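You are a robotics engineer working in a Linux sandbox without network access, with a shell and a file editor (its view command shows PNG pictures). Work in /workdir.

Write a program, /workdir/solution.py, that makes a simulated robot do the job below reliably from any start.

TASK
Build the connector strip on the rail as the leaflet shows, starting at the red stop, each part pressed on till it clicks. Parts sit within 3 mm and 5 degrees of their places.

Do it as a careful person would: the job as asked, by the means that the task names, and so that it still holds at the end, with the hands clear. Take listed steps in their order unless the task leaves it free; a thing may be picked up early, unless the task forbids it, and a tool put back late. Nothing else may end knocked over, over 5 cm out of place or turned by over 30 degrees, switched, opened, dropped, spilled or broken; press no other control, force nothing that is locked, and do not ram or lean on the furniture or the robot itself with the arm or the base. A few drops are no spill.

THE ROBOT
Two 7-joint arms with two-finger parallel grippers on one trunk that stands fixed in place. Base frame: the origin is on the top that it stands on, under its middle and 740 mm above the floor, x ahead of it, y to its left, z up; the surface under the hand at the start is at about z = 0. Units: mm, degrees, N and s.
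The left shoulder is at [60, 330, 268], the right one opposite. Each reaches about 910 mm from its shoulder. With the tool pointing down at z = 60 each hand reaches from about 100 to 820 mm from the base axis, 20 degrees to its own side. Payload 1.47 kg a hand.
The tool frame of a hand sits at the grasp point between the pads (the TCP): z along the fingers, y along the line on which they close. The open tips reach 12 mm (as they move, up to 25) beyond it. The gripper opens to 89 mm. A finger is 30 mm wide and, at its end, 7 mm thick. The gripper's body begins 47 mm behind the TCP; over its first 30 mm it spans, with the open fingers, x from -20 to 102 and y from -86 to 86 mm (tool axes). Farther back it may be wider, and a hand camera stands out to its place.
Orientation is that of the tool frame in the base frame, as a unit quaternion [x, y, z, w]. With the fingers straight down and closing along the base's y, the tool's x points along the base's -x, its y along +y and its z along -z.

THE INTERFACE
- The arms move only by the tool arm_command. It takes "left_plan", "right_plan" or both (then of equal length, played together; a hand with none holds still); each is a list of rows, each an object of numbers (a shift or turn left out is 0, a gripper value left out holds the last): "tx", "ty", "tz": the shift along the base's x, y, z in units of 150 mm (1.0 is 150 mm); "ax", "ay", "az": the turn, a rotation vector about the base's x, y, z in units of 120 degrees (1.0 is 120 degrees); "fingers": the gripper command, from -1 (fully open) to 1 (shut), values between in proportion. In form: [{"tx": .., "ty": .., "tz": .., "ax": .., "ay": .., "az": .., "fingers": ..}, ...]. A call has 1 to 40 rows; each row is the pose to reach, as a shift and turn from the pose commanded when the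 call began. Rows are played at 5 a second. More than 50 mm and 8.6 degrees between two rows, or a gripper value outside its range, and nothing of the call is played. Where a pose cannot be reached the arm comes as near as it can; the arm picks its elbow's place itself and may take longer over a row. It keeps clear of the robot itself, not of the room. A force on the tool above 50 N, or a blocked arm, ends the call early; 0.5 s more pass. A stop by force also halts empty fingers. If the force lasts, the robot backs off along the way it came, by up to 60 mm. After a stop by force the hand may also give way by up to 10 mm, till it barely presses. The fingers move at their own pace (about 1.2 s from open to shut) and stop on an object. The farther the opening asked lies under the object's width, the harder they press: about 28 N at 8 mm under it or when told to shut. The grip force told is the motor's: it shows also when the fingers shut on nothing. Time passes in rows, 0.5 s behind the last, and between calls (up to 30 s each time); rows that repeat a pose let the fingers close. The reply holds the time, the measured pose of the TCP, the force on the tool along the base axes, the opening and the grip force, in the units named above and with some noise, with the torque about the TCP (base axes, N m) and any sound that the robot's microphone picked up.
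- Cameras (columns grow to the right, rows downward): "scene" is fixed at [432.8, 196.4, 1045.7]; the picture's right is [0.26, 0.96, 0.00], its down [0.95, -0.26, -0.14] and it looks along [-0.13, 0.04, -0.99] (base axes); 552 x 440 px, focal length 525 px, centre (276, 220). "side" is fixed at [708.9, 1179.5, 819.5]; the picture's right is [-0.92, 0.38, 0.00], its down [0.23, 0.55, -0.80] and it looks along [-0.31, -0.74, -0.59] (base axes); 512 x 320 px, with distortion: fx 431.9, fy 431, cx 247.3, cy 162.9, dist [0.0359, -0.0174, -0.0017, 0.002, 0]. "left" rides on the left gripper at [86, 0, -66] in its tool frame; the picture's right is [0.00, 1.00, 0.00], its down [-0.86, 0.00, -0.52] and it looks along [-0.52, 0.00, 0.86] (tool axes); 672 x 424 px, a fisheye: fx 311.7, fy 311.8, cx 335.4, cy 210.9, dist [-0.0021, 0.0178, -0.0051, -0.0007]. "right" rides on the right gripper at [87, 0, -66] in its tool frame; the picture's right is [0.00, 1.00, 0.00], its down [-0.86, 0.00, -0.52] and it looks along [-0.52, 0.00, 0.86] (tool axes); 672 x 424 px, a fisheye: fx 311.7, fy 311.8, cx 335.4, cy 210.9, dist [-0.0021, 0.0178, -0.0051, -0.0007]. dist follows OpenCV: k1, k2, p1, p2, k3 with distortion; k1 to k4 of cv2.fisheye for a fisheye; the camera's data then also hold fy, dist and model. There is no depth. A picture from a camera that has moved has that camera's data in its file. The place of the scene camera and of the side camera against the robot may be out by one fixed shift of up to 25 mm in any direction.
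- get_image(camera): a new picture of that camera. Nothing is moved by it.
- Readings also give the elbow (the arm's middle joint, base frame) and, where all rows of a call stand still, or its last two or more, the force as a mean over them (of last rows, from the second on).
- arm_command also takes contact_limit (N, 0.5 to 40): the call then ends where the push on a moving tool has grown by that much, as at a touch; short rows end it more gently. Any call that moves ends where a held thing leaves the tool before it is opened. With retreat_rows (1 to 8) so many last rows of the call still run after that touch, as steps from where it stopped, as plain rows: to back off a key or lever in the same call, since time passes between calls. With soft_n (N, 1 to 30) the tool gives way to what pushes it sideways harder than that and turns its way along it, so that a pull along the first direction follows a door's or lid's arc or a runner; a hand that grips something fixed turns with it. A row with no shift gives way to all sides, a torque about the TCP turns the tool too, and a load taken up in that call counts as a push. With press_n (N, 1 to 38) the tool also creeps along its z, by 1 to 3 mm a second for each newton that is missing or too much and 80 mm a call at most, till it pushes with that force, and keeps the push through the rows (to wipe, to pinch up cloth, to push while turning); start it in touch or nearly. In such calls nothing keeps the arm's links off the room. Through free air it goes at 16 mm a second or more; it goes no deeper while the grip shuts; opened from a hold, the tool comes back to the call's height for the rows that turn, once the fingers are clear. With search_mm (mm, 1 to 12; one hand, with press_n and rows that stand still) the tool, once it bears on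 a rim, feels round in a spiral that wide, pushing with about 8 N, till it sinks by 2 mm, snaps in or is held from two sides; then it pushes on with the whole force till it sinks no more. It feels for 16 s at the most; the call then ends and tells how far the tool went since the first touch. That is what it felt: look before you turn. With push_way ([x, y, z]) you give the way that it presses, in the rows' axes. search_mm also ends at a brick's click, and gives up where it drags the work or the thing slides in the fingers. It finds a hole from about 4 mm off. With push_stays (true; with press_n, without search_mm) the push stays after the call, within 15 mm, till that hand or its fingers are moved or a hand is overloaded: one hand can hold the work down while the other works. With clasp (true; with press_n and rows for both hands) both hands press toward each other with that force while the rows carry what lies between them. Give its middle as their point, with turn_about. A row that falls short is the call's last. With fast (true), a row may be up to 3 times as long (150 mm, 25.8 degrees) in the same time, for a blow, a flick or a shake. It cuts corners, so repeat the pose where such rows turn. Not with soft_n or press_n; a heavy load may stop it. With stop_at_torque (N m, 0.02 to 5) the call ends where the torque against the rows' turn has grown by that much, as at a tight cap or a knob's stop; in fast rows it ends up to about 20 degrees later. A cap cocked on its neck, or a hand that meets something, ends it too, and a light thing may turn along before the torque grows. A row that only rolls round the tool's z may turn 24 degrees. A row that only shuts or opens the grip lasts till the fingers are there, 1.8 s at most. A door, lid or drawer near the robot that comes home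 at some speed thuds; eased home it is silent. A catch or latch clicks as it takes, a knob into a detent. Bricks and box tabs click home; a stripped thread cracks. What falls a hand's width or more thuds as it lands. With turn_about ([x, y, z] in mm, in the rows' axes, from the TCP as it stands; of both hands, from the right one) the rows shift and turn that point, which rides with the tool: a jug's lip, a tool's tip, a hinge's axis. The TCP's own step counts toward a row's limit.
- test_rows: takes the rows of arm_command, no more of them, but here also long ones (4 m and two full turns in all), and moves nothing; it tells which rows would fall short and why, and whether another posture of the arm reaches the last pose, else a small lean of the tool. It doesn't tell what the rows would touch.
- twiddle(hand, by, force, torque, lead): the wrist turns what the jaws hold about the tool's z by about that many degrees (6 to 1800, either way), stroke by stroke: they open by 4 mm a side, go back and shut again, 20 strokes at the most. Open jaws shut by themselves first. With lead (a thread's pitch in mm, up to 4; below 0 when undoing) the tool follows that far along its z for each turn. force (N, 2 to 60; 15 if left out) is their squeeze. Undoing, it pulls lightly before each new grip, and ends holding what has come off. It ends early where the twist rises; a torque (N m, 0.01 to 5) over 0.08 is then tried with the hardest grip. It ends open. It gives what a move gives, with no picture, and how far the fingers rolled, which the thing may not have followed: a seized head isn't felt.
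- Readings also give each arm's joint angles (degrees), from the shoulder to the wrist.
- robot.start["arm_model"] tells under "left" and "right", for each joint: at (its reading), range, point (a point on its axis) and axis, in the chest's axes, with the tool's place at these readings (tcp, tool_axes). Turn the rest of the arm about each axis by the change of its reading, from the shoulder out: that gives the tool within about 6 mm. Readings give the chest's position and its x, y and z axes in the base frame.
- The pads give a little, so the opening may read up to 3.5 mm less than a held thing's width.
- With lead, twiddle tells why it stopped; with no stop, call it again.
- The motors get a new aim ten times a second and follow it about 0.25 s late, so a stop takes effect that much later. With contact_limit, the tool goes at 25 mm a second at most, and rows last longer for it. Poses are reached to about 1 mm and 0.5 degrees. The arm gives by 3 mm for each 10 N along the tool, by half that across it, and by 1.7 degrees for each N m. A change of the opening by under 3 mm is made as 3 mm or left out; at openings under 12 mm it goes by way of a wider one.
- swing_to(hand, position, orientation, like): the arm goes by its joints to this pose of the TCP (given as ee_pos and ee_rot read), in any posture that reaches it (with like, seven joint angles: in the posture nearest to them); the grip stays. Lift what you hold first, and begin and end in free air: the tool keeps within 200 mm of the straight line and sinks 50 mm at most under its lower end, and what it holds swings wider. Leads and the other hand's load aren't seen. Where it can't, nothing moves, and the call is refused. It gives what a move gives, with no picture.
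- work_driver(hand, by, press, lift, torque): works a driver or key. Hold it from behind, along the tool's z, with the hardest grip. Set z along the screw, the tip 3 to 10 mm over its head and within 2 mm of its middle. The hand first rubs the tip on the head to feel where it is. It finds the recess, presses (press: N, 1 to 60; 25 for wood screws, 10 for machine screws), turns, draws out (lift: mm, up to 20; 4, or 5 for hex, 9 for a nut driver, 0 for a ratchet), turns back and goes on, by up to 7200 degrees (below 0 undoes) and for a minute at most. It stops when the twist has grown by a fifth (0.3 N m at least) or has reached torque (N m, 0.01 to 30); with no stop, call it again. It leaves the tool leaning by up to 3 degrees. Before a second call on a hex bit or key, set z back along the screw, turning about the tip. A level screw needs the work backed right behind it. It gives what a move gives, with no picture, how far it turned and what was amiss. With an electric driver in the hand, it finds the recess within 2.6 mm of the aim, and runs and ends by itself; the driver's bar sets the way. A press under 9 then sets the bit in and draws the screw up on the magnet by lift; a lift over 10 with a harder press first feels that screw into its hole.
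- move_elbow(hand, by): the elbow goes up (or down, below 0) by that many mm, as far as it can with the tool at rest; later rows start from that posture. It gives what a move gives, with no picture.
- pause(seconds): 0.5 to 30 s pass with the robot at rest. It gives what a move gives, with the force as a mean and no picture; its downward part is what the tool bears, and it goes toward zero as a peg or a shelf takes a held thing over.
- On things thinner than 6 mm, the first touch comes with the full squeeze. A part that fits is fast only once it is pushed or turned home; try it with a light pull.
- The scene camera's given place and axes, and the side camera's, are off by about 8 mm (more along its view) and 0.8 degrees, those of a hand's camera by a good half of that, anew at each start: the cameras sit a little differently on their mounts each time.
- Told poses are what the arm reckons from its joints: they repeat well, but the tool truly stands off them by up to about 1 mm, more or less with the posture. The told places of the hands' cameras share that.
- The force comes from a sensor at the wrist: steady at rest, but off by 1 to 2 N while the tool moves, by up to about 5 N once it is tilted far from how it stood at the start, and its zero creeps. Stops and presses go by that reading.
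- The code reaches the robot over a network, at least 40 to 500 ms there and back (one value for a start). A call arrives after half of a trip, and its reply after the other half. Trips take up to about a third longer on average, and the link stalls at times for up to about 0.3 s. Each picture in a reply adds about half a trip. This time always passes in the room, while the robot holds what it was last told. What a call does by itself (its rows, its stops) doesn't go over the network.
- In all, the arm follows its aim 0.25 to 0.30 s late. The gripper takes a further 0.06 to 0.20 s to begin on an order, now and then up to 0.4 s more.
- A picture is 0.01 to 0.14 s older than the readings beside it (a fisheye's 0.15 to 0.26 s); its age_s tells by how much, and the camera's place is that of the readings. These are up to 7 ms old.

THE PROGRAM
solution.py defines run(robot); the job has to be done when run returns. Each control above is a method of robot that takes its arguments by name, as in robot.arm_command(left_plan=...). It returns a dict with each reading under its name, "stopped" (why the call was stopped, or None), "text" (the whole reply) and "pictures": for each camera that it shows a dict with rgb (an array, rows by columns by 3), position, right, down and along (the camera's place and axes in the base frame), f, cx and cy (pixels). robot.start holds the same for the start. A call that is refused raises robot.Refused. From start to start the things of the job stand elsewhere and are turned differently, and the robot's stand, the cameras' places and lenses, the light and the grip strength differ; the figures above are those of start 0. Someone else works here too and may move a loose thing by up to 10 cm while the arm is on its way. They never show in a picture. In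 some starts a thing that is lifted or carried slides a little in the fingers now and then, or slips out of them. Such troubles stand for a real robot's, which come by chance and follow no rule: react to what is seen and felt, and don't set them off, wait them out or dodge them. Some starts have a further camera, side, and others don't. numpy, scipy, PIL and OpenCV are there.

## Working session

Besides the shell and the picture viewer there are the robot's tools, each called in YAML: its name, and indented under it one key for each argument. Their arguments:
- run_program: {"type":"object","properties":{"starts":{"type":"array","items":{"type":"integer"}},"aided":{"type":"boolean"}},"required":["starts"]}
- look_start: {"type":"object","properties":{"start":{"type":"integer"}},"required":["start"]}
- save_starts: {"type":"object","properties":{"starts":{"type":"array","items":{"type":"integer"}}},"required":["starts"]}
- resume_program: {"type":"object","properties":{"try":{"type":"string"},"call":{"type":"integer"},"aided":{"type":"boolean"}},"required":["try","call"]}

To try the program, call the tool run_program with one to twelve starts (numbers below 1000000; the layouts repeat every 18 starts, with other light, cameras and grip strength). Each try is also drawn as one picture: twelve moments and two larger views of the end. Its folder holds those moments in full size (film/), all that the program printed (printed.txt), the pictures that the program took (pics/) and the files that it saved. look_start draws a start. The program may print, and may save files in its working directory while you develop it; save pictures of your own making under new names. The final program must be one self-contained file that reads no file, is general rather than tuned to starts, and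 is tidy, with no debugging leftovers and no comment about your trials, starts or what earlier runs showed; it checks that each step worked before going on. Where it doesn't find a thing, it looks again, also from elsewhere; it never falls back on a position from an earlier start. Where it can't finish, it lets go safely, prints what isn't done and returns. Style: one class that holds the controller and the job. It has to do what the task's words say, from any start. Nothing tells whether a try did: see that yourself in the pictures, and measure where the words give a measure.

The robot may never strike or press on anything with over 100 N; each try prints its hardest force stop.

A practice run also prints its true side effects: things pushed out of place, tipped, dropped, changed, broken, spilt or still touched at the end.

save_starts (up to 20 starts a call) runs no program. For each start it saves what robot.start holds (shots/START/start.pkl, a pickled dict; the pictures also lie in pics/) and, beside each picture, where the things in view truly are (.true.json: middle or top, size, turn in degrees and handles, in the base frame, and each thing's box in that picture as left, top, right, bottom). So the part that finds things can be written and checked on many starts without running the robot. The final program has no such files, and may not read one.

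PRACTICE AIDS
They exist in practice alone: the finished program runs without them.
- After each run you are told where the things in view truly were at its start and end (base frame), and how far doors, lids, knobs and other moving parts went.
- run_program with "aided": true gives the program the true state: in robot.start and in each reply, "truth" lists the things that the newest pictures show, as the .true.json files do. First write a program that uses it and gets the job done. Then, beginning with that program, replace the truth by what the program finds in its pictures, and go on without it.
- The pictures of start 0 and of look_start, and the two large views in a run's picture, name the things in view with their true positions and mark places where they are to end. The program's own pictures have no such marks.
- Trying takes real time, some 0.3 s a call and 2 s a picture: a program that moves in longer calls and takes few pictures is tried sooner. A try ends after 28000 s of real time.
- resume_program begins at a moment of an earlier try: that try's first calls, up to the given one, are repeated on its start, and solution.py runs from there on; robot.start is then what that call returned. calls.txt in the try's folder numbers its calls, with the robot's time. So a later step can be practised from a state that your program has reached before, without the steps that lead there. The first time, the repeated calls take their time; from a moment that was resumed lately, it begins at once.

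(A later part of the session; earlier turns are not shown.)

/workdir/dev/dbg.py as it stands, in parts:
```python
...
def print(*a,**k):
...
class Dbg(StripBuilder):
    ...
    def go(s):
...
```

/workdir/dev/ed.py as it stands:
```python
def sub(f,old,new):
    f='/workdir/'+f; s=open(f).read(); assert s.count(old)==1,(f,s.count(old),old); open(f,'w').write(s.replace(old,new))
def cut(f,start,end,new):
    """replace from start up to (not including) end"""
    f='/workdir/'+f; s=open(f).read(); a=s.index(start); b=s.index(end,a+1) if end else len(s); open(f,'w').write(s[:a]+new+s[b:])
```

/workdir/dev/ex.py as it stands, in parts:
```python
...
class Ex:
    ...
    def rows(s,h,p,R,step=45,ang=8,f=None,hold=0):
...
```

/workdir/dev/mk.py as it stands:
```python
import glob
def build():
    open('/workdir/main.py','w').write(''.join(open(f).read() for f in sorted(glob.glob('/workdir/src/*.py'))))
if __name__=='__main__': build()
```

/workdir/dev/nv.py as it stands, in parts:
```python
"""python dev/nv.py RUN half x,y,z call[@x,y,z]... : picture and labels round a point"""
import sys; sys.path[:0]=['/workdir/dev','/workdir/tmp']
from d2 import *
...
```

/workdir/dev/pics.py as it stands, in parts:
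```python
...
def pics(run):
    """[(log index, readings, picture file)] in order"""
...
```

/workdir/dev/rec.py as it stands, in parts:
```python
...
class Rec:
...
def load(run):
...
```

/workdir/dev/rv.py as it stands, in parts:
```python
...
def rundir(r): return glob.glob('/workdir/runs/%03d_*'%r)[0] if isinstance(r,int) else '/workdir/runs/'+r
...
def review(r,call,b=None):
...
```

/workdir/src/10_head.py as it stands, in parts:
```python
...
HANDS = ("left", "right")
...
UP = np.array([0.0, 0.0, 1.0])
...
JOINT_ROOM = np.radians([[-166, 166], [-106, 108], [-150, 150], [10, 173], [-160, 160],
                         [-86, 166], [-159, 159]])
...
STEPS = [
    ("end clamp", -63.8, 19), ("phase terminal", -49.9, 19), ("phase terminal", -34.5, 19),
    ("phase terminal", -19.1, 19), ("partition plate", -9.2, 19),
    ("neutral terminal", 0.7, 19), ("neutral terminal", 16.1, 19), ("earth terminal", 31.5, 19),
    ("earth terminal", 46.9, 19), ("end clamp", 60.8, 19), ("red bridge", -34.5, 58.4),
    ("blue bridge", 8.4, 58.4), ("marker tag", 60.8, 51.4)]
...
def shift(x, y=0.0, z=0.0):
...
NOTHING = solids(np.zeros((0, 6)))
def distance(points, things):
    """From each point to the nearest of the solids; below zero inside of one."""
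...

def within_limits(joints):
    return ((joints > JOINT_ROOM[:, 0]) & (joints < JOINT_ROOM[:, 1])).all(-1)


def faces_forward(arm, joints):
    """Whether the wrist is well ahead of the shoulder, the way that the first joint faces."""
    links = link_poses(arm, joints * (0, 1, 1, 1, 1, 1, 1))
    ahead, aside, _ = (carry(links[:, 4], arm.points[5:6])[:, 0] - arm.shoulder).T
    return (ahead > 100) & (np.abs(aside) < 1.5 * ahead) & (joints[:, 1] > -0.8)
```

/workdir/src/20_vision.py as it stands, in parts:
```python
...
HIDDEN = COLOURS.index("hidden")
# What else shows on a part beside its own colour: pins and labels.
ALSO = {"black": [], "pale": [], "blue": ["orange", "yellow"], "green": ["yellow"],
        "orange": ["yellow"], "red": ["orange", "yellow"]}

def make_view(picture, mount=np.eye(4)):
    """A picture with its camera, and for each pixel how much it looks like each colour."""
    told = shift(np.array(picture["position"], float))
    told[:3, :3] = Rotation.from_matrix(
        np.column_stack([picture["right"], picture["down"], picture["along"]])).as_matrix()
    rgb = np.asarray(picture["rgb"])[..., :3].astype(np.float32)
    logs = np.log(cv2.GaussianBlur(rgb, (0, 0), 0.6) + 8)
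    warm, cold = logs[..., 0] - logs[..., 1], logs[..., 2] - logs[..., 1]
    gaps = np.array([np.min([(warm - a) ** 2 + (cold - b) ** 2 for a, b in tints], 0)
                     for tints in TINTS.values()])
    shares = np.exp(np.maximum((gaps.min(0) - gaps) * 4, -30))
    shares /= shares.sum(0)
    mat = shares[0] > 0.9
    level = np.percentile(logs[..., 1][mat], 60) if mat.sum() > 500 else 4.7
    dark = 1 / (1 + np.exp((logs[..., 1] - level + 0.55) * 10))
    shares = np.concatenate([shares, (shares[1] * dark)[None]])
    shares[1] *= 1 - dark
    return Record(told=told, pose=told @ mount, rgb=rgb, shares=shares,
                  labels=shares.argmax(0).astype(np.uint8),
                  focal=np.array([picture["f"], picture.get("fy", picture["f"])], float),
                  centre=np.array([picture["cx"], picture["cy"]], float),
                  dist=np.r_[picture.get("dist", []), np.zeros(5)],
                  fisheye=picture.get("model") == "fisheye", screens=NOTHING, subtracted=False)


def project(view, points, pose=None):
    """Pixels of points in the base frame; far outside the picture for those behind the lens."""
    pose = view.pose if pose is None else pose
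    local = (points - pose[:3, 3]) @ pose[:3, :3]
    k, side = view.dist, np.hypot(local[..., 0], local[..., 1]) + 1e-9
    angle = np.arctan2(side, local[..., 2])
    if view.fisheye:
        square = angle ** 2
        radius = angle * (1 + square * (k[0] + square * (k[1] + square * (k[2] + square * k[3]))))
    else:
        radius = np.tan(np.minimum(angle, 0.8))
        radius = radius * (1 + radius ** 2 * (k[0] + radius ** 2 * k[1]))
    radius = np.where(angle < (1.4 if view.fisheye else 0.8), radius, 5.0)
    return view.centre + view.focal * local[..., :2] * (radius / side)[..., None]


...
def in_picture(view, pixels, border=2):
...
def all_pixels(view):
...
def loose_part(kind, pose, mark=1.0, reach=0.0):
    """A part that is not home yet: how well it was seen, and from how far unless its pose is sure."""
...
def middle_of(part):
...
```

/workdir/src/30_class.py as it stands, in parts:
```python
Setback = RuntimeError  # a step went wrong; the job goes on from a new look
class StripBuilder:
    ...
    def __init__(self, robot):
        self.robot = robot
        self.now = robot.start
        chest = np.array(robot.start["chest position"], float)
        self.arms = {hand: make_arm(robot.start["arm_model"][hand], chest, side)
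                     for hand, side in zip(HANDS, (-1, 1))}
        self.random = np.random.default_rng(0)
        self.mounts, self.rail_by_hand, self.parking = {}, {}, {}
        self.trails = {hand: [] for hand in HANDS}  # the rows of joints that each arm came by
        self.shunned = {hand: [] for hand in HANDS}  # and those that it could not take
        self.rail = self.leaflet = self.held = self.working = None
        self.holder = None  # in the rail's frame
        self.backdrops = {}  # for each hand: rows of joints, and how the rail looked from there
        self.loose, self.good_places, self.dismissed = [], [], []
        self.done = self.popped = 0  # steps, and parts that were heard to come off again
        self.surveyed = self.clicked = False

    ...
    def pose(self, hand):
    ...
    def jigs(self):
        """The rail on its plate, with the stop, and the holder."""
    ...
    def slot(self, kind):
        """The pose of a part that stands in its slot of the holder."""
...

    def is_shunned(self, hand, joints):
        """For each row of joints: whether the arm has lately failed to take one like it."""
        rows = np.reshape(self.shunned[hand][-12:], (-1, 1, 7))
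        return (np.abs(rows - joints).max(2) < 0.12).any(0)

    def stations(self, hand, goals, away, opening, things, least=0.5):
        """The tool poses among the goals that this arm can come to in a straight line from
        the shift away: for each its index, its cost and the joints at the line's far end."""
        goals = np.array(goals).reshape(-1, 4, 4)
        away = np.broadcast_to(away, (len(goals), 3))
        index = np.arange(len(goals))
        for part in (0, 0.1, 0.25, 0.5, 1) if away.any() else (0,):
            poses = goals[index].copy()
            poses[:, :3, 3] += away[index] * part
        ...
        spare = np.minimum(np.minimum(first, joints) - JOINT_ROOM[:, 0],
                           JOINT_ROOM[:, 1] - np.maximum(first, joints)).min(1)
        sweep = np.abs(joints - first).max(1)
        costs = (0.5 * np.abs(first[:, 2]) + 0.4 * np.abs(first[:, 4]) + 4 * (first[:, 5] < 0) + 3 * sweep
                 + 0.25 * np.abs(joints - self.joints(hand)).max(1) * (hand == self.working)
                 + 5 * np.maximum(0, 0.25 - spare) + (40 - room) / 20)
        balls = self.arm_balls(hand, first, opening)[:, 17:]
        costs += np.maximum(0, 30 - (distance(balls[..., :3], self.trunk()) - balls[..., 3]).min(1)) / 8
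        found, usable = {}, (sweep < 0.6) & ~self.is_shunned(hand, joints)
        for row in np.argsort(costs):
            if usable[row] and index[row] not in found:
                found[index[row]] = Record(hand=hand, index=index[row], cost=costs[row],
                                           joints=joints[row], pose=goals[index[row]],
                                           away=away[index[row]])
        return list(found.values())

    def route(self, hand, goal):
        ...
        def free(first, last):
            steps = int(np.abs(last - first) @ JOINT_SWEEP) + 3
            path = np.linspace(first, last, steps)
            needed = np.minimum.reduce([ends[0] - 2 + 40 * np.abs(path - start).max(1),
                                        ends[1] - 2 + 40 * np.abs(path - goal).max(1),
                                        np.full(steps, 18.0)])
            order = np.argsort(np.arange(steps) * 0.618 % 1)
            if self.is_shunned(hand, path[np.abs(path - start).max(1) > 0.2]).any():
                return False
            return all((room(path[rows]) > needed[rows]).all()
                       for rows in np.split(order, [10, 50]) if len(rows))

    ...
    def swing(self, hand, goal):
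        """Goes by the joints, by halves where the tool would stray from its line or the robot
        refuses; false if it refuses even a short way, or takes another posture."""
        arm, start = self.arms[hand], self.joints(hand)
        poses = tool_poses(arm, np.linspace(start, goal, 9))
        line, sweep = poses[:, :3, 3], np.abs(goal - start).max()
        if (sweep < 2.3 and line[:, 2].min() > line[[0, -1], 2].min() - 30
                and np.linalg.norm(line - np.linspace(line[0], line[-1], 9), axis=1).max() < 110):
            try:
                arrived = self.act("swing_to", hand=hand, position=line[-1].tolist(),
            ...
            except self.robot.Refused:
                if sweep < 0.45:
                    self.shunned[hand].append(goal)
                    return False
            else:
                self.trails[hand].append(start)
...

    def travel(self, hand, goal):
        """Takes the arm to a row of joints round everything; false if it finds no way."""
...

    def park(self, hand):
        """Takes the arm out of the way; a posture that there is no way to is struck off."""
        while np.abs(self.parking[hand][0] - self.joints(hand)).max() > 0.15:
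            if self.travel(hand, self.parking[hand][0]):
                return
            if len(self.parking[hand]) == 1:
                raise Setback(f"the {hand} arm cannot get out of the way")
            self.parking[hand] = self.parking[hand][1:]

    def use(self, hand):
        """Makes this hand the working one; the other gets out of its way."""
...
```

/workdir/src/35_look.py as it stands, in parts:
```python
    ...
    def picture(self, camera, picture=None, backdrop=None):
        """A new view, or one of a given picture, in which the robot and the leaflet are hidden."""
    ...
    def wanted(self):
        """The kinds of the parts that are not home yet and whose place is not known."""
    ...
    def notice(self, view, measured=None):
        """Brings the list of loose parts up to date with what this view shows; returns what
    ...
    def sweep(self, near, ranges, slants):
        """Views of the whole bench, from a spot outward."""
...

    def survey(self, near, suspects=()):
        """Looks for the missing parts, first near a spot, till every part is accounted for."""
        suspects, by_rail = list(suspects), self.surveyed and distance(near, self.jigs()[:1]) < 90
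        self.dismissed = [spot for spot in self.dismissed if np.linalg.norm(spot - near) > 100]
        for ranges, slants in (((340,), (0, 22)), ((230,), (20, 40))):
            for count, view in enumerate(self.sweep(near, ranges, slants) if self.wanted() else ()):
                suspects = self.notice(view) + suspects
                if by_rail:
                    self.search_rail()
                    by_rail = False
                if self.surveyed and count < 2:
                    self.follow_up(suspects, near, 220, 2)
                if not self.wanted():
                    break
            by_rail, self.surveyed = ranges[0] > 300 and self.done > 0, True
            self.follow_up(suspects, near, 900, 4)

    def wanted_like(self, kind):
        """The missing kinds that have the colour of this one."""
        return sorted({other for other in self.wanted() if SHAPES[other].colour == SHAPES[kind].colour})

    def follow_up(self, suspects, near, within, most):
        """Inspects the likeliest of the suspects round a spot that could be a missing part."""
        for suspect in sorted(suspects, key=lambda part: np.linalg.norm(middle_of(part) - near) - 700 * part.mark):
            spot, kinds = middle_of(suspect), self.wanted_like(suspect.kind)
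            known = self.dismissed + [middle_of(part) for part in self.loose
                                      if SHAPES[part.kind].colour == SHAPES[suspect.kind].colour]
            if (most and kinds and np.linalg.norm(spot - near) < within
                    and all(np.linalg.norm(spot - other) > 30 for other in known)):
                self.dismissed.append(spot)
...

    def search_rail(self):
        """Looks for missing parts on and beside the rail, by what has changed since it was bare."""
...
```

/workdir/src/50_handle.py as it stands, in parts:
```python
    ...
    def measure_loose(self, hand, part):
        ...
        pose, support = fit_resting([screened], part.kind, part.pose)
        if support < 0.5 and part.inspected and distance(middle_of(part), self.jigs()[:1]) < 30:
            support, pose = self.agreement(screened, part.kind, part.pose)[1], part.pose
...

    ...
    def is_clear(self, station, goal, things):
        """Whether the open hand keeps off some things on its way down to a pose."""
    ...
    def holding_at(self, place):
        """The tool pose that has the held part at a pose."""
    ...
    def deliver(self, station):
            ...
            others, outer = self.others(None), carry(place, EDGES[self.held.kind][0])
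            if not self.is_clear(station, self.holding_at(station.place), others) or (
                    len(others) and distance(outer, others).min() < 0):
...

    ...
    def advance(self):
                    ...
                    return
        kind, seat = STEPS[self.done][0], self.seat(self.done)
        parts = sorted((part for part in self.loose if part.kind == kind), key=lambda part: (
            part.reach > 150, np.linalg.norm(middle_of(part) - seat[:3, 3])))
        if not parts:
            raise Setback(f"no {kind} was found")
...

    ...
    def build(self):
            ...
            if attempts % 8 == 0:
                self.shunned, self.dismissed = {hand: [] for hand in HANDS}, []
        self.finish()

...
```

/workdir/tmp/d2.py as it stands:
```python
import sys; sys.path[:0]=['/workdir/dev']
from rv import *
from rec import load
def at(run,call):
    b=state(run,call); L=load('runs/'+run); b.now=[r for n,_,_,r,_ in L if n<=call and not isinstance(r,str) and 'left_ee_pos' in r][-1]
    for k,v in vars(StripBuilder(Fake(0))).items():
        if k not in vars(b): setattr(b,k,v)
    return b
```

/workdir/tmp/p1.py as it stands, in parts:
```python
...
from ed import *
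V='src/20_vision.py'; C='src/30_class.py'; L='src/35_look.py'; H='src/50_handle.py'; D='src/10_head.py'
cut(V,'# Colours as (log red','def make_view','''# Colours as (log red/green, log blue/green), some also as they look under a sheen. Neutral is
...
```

```bash
cd /workdir; cat > tmp/p3.py <<'E'
import sys; sys.path[:0]=['/workdir/dev']
from ed import *
V='src/20_vision.py'; C='src/30_class.py'; L='src/35_look.py'; H='src/50_handle.py'; D='src/10_head.py'
cut(V,'''    dark = 1 / (1 + np.exp((logs''','def project','''    dark = 1 / (1 + np.exp((logs[..., 1] - level + np.array([0.95, 0.55])[:, None, None]) * 10))
    shares = np.concatenate([shares, (shares[:2] * dark).sum(0)[None]])
    shares[:2] *= 1 - dark
    view = Record(told=told, pose=told @ mount, rgb=rgb, shares=shares,
                  labels=shares.argmax(0).astype(np.uint8),
                  focal=np.array([picture["f"], picture.get("fy", picture["f"])], float),
                  centre=np.array([picture["cx"], picture["cy"]], float),
                  dist=np.r_[picture.get("dist", []), np.zeros(5)],
                  fisheye=picture.get("model") == "fisheye", screens=NOTHING, subtracted=False)
    view.labels[~in_picture(view, all_pixels(view), -1)] = HIDDEN
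    return view


''')
sub(D,'''def within_limits(joints):
    return ((joints > JOINT_ROOM[:, 0]) & (joints < JOINT_ROOM[:, 1])).all(-1)
''','''def within_limits(joints):
    """Whether the joints have room; a wrist bent backward on a folded arm meets the shoulder."""
    cramped = (joints[:, 3] > 2.4) & (joints[:, 5] < 0)
    return ((joints > JOINT_ROOM[:, 0]) & (joints < JOINT_ROOM[:, 1])).all(1) & ~cramped
''')
sub(C,'''        self.shunned = {hand: [] for hand in HANDS}  # and those that it could not take
''','''        self.refused = {hand: [] for hand in HANDS}  # those that it could not take
        self.shunned = {hand: [] for hand in HANDS}  # those from which a grip or put failed
''')
cut(C,'    def is_shunned','    def stations','')
sub(D,'def faces_forward','''def is_among(joints, rows):
    """For each row of joints: whether one of the last of some other rows is like it."""
    return (np.abs(np.reshape(rows[-12:], (-1, 1, 7)) - joints).max(2) < 0.12).any(0)


def faces_forward''')
sub(C,'''(sweep < 0.6) & ~self.is_shunned(hand, joints)
''','''(sweep < 0.6) & ~is_among(joints, self.refused[hand]) & ~is_among(joints, self.shunned[hand])
''')
sub(C,'''self.is_shunned(hand, path[np.abs(path - start).max(1) > 0.2]).any()''','''is_among(path[np.abs(path - start).max(1) > 0.2], self.refused[hand]).any()''')
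sub(C,'''                    self.shunned[hand].append(goal)
                    return False
            else:''','''                    self.refused[hand].append(goal)
                    return False
            else:''')
sub(C,'''                self.shunned[hand].append(goal)
                if not arrived:''','''                self.refused[hand].append(goal)
                if not arrived:''')
cut(C,'    def park(self','    def use(','''    def park(self, hand):
        """Takes the arm out of the way, to the best posture that there is a way to."""
        for rank, joints in enumerate(self.parking[hand]):
            if np.abs(joints - self.joints(hand)).max() < 0.15 or self.travel(hand, joints):
                self.parking[hand] = np.roll(self.parking[hand], -rank, 0)
                return
        raise Setback(f"the {hand} arm cannot get out of the way")

''')
sub(H,'''                self.shunned, self.dismissed = {hand: [] for hand in HANDS}, []
''','''                for rows in (*self.refused.values(), *self.shunned.values(), self.dismissed):
                    rows.clear()
''')
sub(H,'self.jigs()[:1]) < 30:','self.jigs()[:1]) < 70:')
sub(H,'''self.is_clear(station, self.holding_at(station.place), others) or (''','''self.is_clear(station, shift(UP * spare) @ self.holding_at(station.place), others) or (''')
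sub(H,'''            part.reach > 150, np.linalg.norm(middle_of(part) - seat[:3, 3])))''','''            part.pose[2, 2] < 0.99, part.reach > 150, np.linalg.norm(middle_of(part) - seat[:3, 3])))''')
cut(L,'    def survey(','    def wanted_like','''    def survey(self, near, suspects=()):
        """Looks for the missing parts near a spot; at first, and whenever the next step has no
        part, all over the bench."""
        suspects, by_rail = list(suspects), self.surveyed and distance(near, self.jigs()[:1]) < 90
        self.dismissed = [spot for spot in self.dismissed if np.linalg.norm(spot - near) > 100]
        for ranges, slants in (((340,), (0, 22)), ((230,), (20, 40))) if self.wanted() else ():
            for count, view in enumerate(self.sweep(near, ranges, slants)):
                suspects = self.notice(view) + suspects
                if self.surveyed and count < 2:
                    self.follow_up(suspects, near, 220, 1, 0.6)
                    if by_rail and not count:
                        self.search_rail()
                    self.follow_up(suspects, near, 220, 2, 0)
                if not self.wanted() or self.surveyed and count and self.candidates():
                    self.surveyed = True
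                    return
            by_rail = self.surveyed = True
            self.follow_up(suspects, near, 900, 4, 0.25)
            if self.candidates():
                return

    def candidates(self):
        """The known parts for the next step, the readiest first."""
        seat = self.seat(self.done)[:3, 3]
        return sorted((part for part in self.loose if part.kind == STEPS[self.done][0]), key=lambda part: (
            part.pose[2, 2] < 0.99, part.reach > 150, np.linalg.norm(middle_of(part) - seat)))

''')
sub(L,'''    def follow_up(self, suspects, near, within, most):
        """Inspects the likeliest of the suspects round a spot that could be a missing part."""''','''    def follow_up(self, suspects, near, within, most, least_mark):
        """Inspects the likeliest of the suspects round a spot that could be a missing part."""''')
sub(L,'''            if (most and kinds and np.linalg.norm(spot - near) < within
''','''            if (most and kinds and suspect.mark >= least_mark and np.linalg.norm(spot - near) < within
''')
cut(H,'''        kind, seat = STEPS[self.done][0], self.seat(self.done)
        parts = sorted''','''        if not parts:''','''        kind, seat, parts = STEPS[self.done][0], self.seat(self.done), self.candidates()
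''')
E
python tmp/p3.py; python dev/mk.py; awk '/^\[1416 /,/^\[1424 /' runs/027_start77/trace.txt | cut -c1-170;  python dev/nv.py 027_start77 70 356,65,8 1389 1395 1421 1424;  cp tmp/a.png tmp/a1.png; python dev/nv.py 027_start74 50 533,496,22 273 53@278,316,6 66@278,316,6 156@439,447,6 188@439,447,6 223@215,299,6;  python - <<'E'
import cv2,numpy as np
a=cv2.imread('/workdir/tmp/a1.png');b=cv2.imread('/workdir/tmp/a.png'); cv2.imwrite('/workdir/tmp/a.png',np.vstack([a,b]))
E
```

```text
(no output)
```

View /workdir/tmp/a.png

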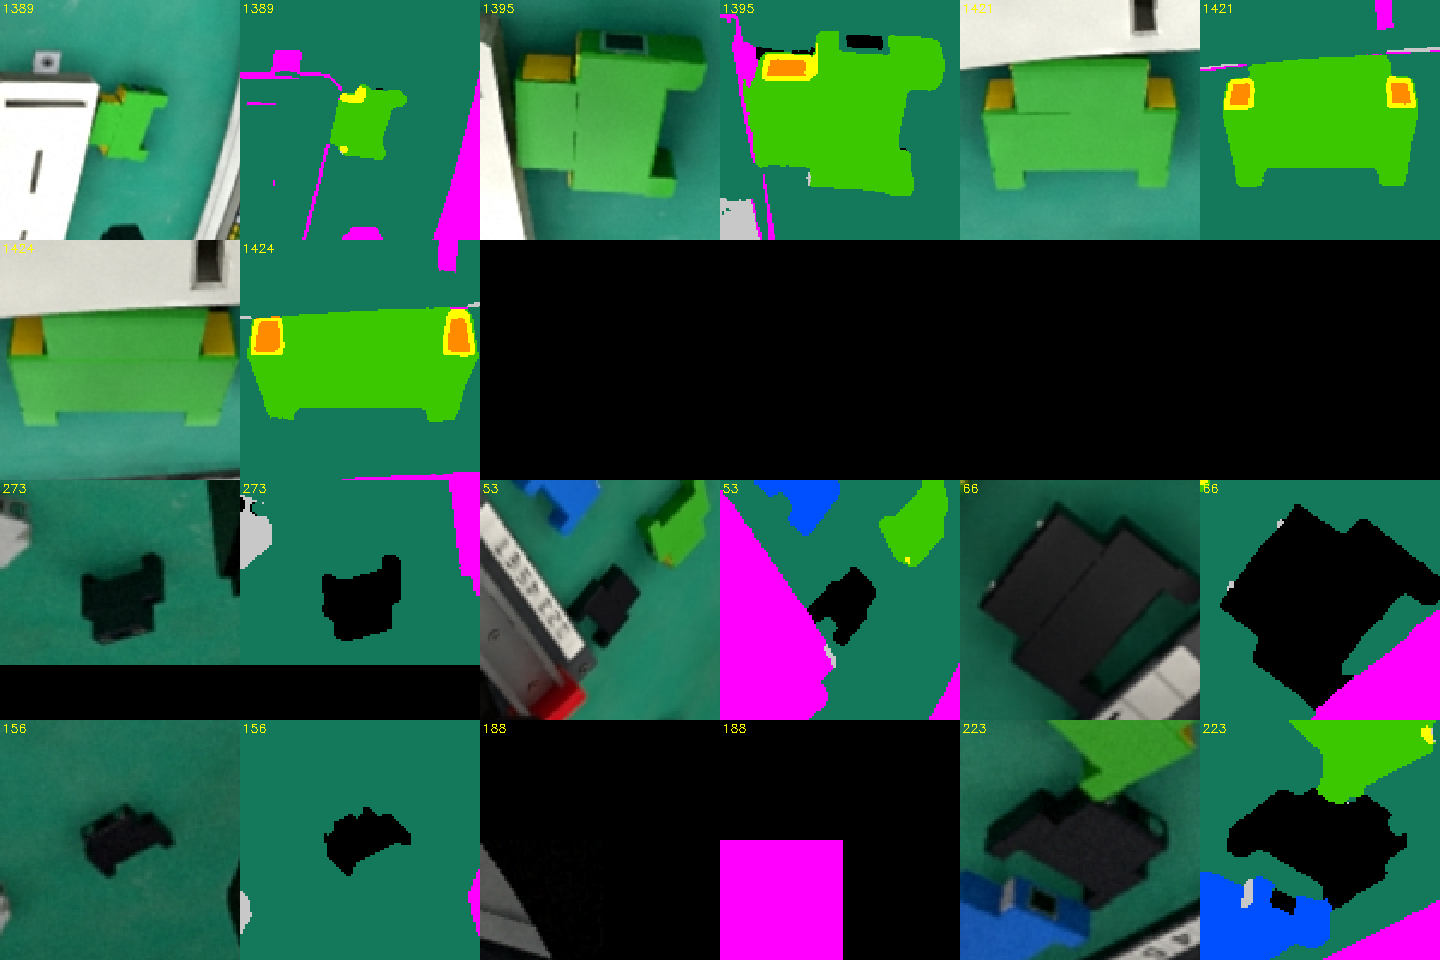

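```bash
cd /workdir; python - <<'E'
import sys; sys.path[:0]=['/workdir/dev']
from ed import *
sub('src/20_vision.py','''"green": ["yellow"],
''','''"green": ["orange", "yellow"],
''')
E
python dev/mk.py; cat > tmp/reg.py <<'E'
import sys; sys.path[:0]=['/workdir/tmp']
from d2 import *
import collections
M=collections.defaultdict(list); FP=[]; SU=[]; miss=[]
runs=sorted(glob.glob('runs/02[4-7]*'))[int(sys.argv[1])::2]
for run in runs:
    run=run[5:]; L=load('runs/'+run)
    S=sorted(int(re.findall(r'(\d+)\.pkl',f)[0]) for f in glob.glob('runs/%s/state_*.pkl'%run))
    if not S: continue
    P=[p for p in pics(rundir(run)) if p[0]<=S[0] and p[0]>25][-3:]
    for n,now,f in P:
        b=at(run,S[0]); b.loose=[]; b.held=None
        if f.split('_')[-1][:-4] not in b.mounts: continue
        b,v=review(run,n,b); T=now.get('truth') or []
        b.loose.append(loose_part("partition plate", b.slot("partition plate")))
        sus=b.notice(v)
        for p in b.loose[1:]:
            e=min([np.linalg.norm(np.array(t['centre'])-middle_of(p)) for t in T],default=0)
            (M[p.kind].append((p.mark,e)) if e<10 else FP.append((run,n,p.kind,middle_of(p).round(),round(p.mark,2),round(e))))
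        for p in sus:
            e=min([np.linalg.norm(np.array(t['centre'])-middle_of(p)) for t in T],default=0)
            if p.mark>.3: SU.append((run,n,p.kind,round(p.mark,2),round(e)))
for k,v in M.items(): v=np.array(v); print(k,len(v),'mark',np.percentile(v[:,0],(5,25,50)).round(2),'err',np.percentile(v[:,1],(50,95)).round(1))
print('FP',*FP,sep='\n'); print('suspects real',[s for s in SU if s[4]<25 and s[3]<.68]); print('suspects false',[s for s in SU if s[4]>=25])
E
(python tmp/reg.py 0 > tmp/r0.txt 2>&1 &  python tmp/reg.py 1 > tmp/r1.txt 2>&1; wait); cat tmp/r0.txt tmp/r1.txt | sed 's/np.float[0-9]*//g' | cut -c1-900
```

```text
blue bridge 18 mark [0.78 0.82 0.84] err [1.4 2.7]
neutral terminal 35 mark [0.86 0.9  0.91] err [1.4 3.4]
earth terminal 26 mark [0.74 0.82 0.85] err [2.3 4.3]
phase terminal 47 mark [0.76 0.88 0.9 ] err [1.8 3.5]
end clamp 27 mark [0.82 0.85 0.88] err [1.4 4.2]
red bridge 19 mark [0.74 0.79 0.82] err [1.5 3.4]
marker tag 17 mark [0.86 0.89 0.91] err [1.6 4. ]
FP
suspects real [('024_start40', 48, 'earth terminal', (0.56), 22), ('024_start40', 51, 'end clamp', (0.57), 7), ('024_start45', 32, 'earth terminal', (0.57), 4), ('025_start43', 45, 'marker tag', (0.59), 16), ('025_start43', 48, 'end clamp', (0.38), 23), ('025_start43', 48, 'blue bridge', (0.65), 2), ('025_start48', 42, 'blue bridge', (0.6), 1), ('025_start48', 42, 'marker tag', (0.57), 18), ('026_start44', 38, 'marker tag', (0.4), 11), ('026_start44', 41, 'phase terminal', (0.64), 1), ('026_start55', 33, 'partition plate', (0.67), 5), ('026_start63', 61, 'blue bridge', (0.56), 14), ('027_start74', 47, 'end clamp', (0.57), 23), ('027_start84', 33, 'end clamp', (0.56), 1), ('027_start84', 36, 'end clamp', (0.66), 2)]
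suspects false [('024_start37', 65, 'phase terminal', (0.45), 79), ('024_start37', 74, 'marker tag', (0.48), 277), ('024_start40', 51, 'earth terminal', (0.44), 28), ('026_start44', 35, 'marker tag', (0.48), 32), ('026_start44', 38, 'marker tag', (0.34), 51), ('026_start55', 36, 'end clamp', (0.56), 26), ('026_start63', 61, 'marker tag', (0.89), 28), ('027_start74', 53, 'marker tag', (0.38), 81)]
end clamp 31 mark [0.83 0.86 0.88] err [1.5 4. ]
neutral terminal 27 mark [0.89 0.91 0.93] err [1.6 3. ]
earth terminal 31 mark [0.73 0.8  0.86] err [1.6 3.1]
marker tag 11 mark [0.75 0.87 0.94] err [2.6 7.5]
phase terminal 45 mark [0.78 0.86 0.89] err [1.5 2.7]
blue bridge 17 mark [0.74 0.82 0.83] err [1.4 4.1]
red bridge 22 mark [0.8  0.84 0.87] err [1.7 3.2]
FP
suspects real [('024_start39', 35, 'red bridge', (0.54), 21), ('024_start46', 62, 'end clamp', (0.37), 8), ('024_start46', 62, 'earth terminal', (0.59), 4), ('025_start47', 38, 'end clamp', (0.33), 22), ('025_start54', 51, 'earth terminal', (0.4), 12), ('025_start59', 54, 'red bridge', (0.33), 20), ('026_start50', 51, 'marker tag', (0.65), 16), ('027_start83', 40, 'end clamp', (0.37), 21), ('027_start83', 40, 'blue bridge', (0.67), 4), ('027_start83', 43, 'marker tag', (0.55), 11), ('027_start83', 43, 'marker tag', (0.51), 19), ('027_start87', 31, 'marker tag', (0.58), 24), ('027_start87', 37, 'blue bridge', (0.6), 4)]
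suspects false [('024_start39', 38, 'marker tag', (0.44), 282), ('024_start39', 38, 'marker tag', (0.38), 256), ('024_start39', 38, 'marker tag', (0.39), 278), ('024_start46', 56, 'end clamp', (0.56), 28), ('024_start46', 59, 'marker tag', (0.31), 36), ('025_start54', 54, 'earth terminal', (0.72), 39), ('025_start59', 48, 'blue bridge', (0.33), 43), ('026_start50', 44, 'blue bridge', (0.84), 25), ('027_start77', 33, 'earth terminal', (0.57), 32), ('027_start77', 36, 'earth terminal', (0.75), 25), ('027_start83', 43, 'marker tag', (0.6), 33), ('027_start87', 37, 'red bridge', (0.44), 29)]
```

```bash
cd /workdir; cat > solution.py <<'E'
import sys; sys.path[:0]=['/workdir/dev']
from dbg import *
def run(robot): Dbg(robot).go()
E
timeout 500 python tmp/t7.py 3 2>&1 | tail -16 | cut -c1-170
```

```text
layout 3 13
   end c [211. 348.] | lay r 15>15 c10.5 1+0s | stand r 60>30 c9.6 1+0s | seat r 0>0 c3.8 0+0s
   phase [510. 288.] | stand r 30>60 c9.5 0+0s | seat l 0>0 c3.8 0+0s
   phase [348.   6.] | lay r 15>15 c11.1 1+0s | stand l 30>60 c7.3 1+0s | seat l 0>0 c4.5 0+0s
   phase [572. 408.] | stand l 30>60 c10.4 1+0s | seat l 0>0 c4.5 0+0s
   parti [267.  65.] | seat r 0>0 c2.0 0+0s
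   neutr [387. 384.] | lay r 30>30 c10.4 1+0s | stand r 60>30 c7.2 1+0s | seat r 0>0 c3.5 0+0s
   neutr [381. 146.] | stand r 60>30 c9.2 0+0s | seat r 0>0 c2.3 0+0s
   earth [410. 203.] | stand l 30>60 c7.6 1+0s | seat r 0>0 c1.9 0+0s
   earth [120.  85.] | lay r 30>30 c13.8 1+0s | stand l 30>60 c8.1 1+0s | seat r 0>0 c1.9 0+0s
   end c [ 208. -187.] | lay l 0>0 c11.3 1+0s | stand r 60>30 c6.7 1+0s | seat r 0>0 c2.4 0+0s
   red b [ 61. -61.] | lay l 30>30 c20.3 0+1s | stand l 65>25 c11.5 0+0s | seat r 0>0 c2.4 0+0s
   blue  [ 43. 131.] | lay r 0>0 c16.4 1+0s | stand l 60>30 c9.1 0+1s | seat l 0>0 c4.6 0+0s
   marke [130. 260.] | lay r 15>15 c15.9 1+0s | stand l 30>60 c12.3 0+0s | seat l 0>0 c7.5 0+0s
  time 19 legs 136 picks 33
```

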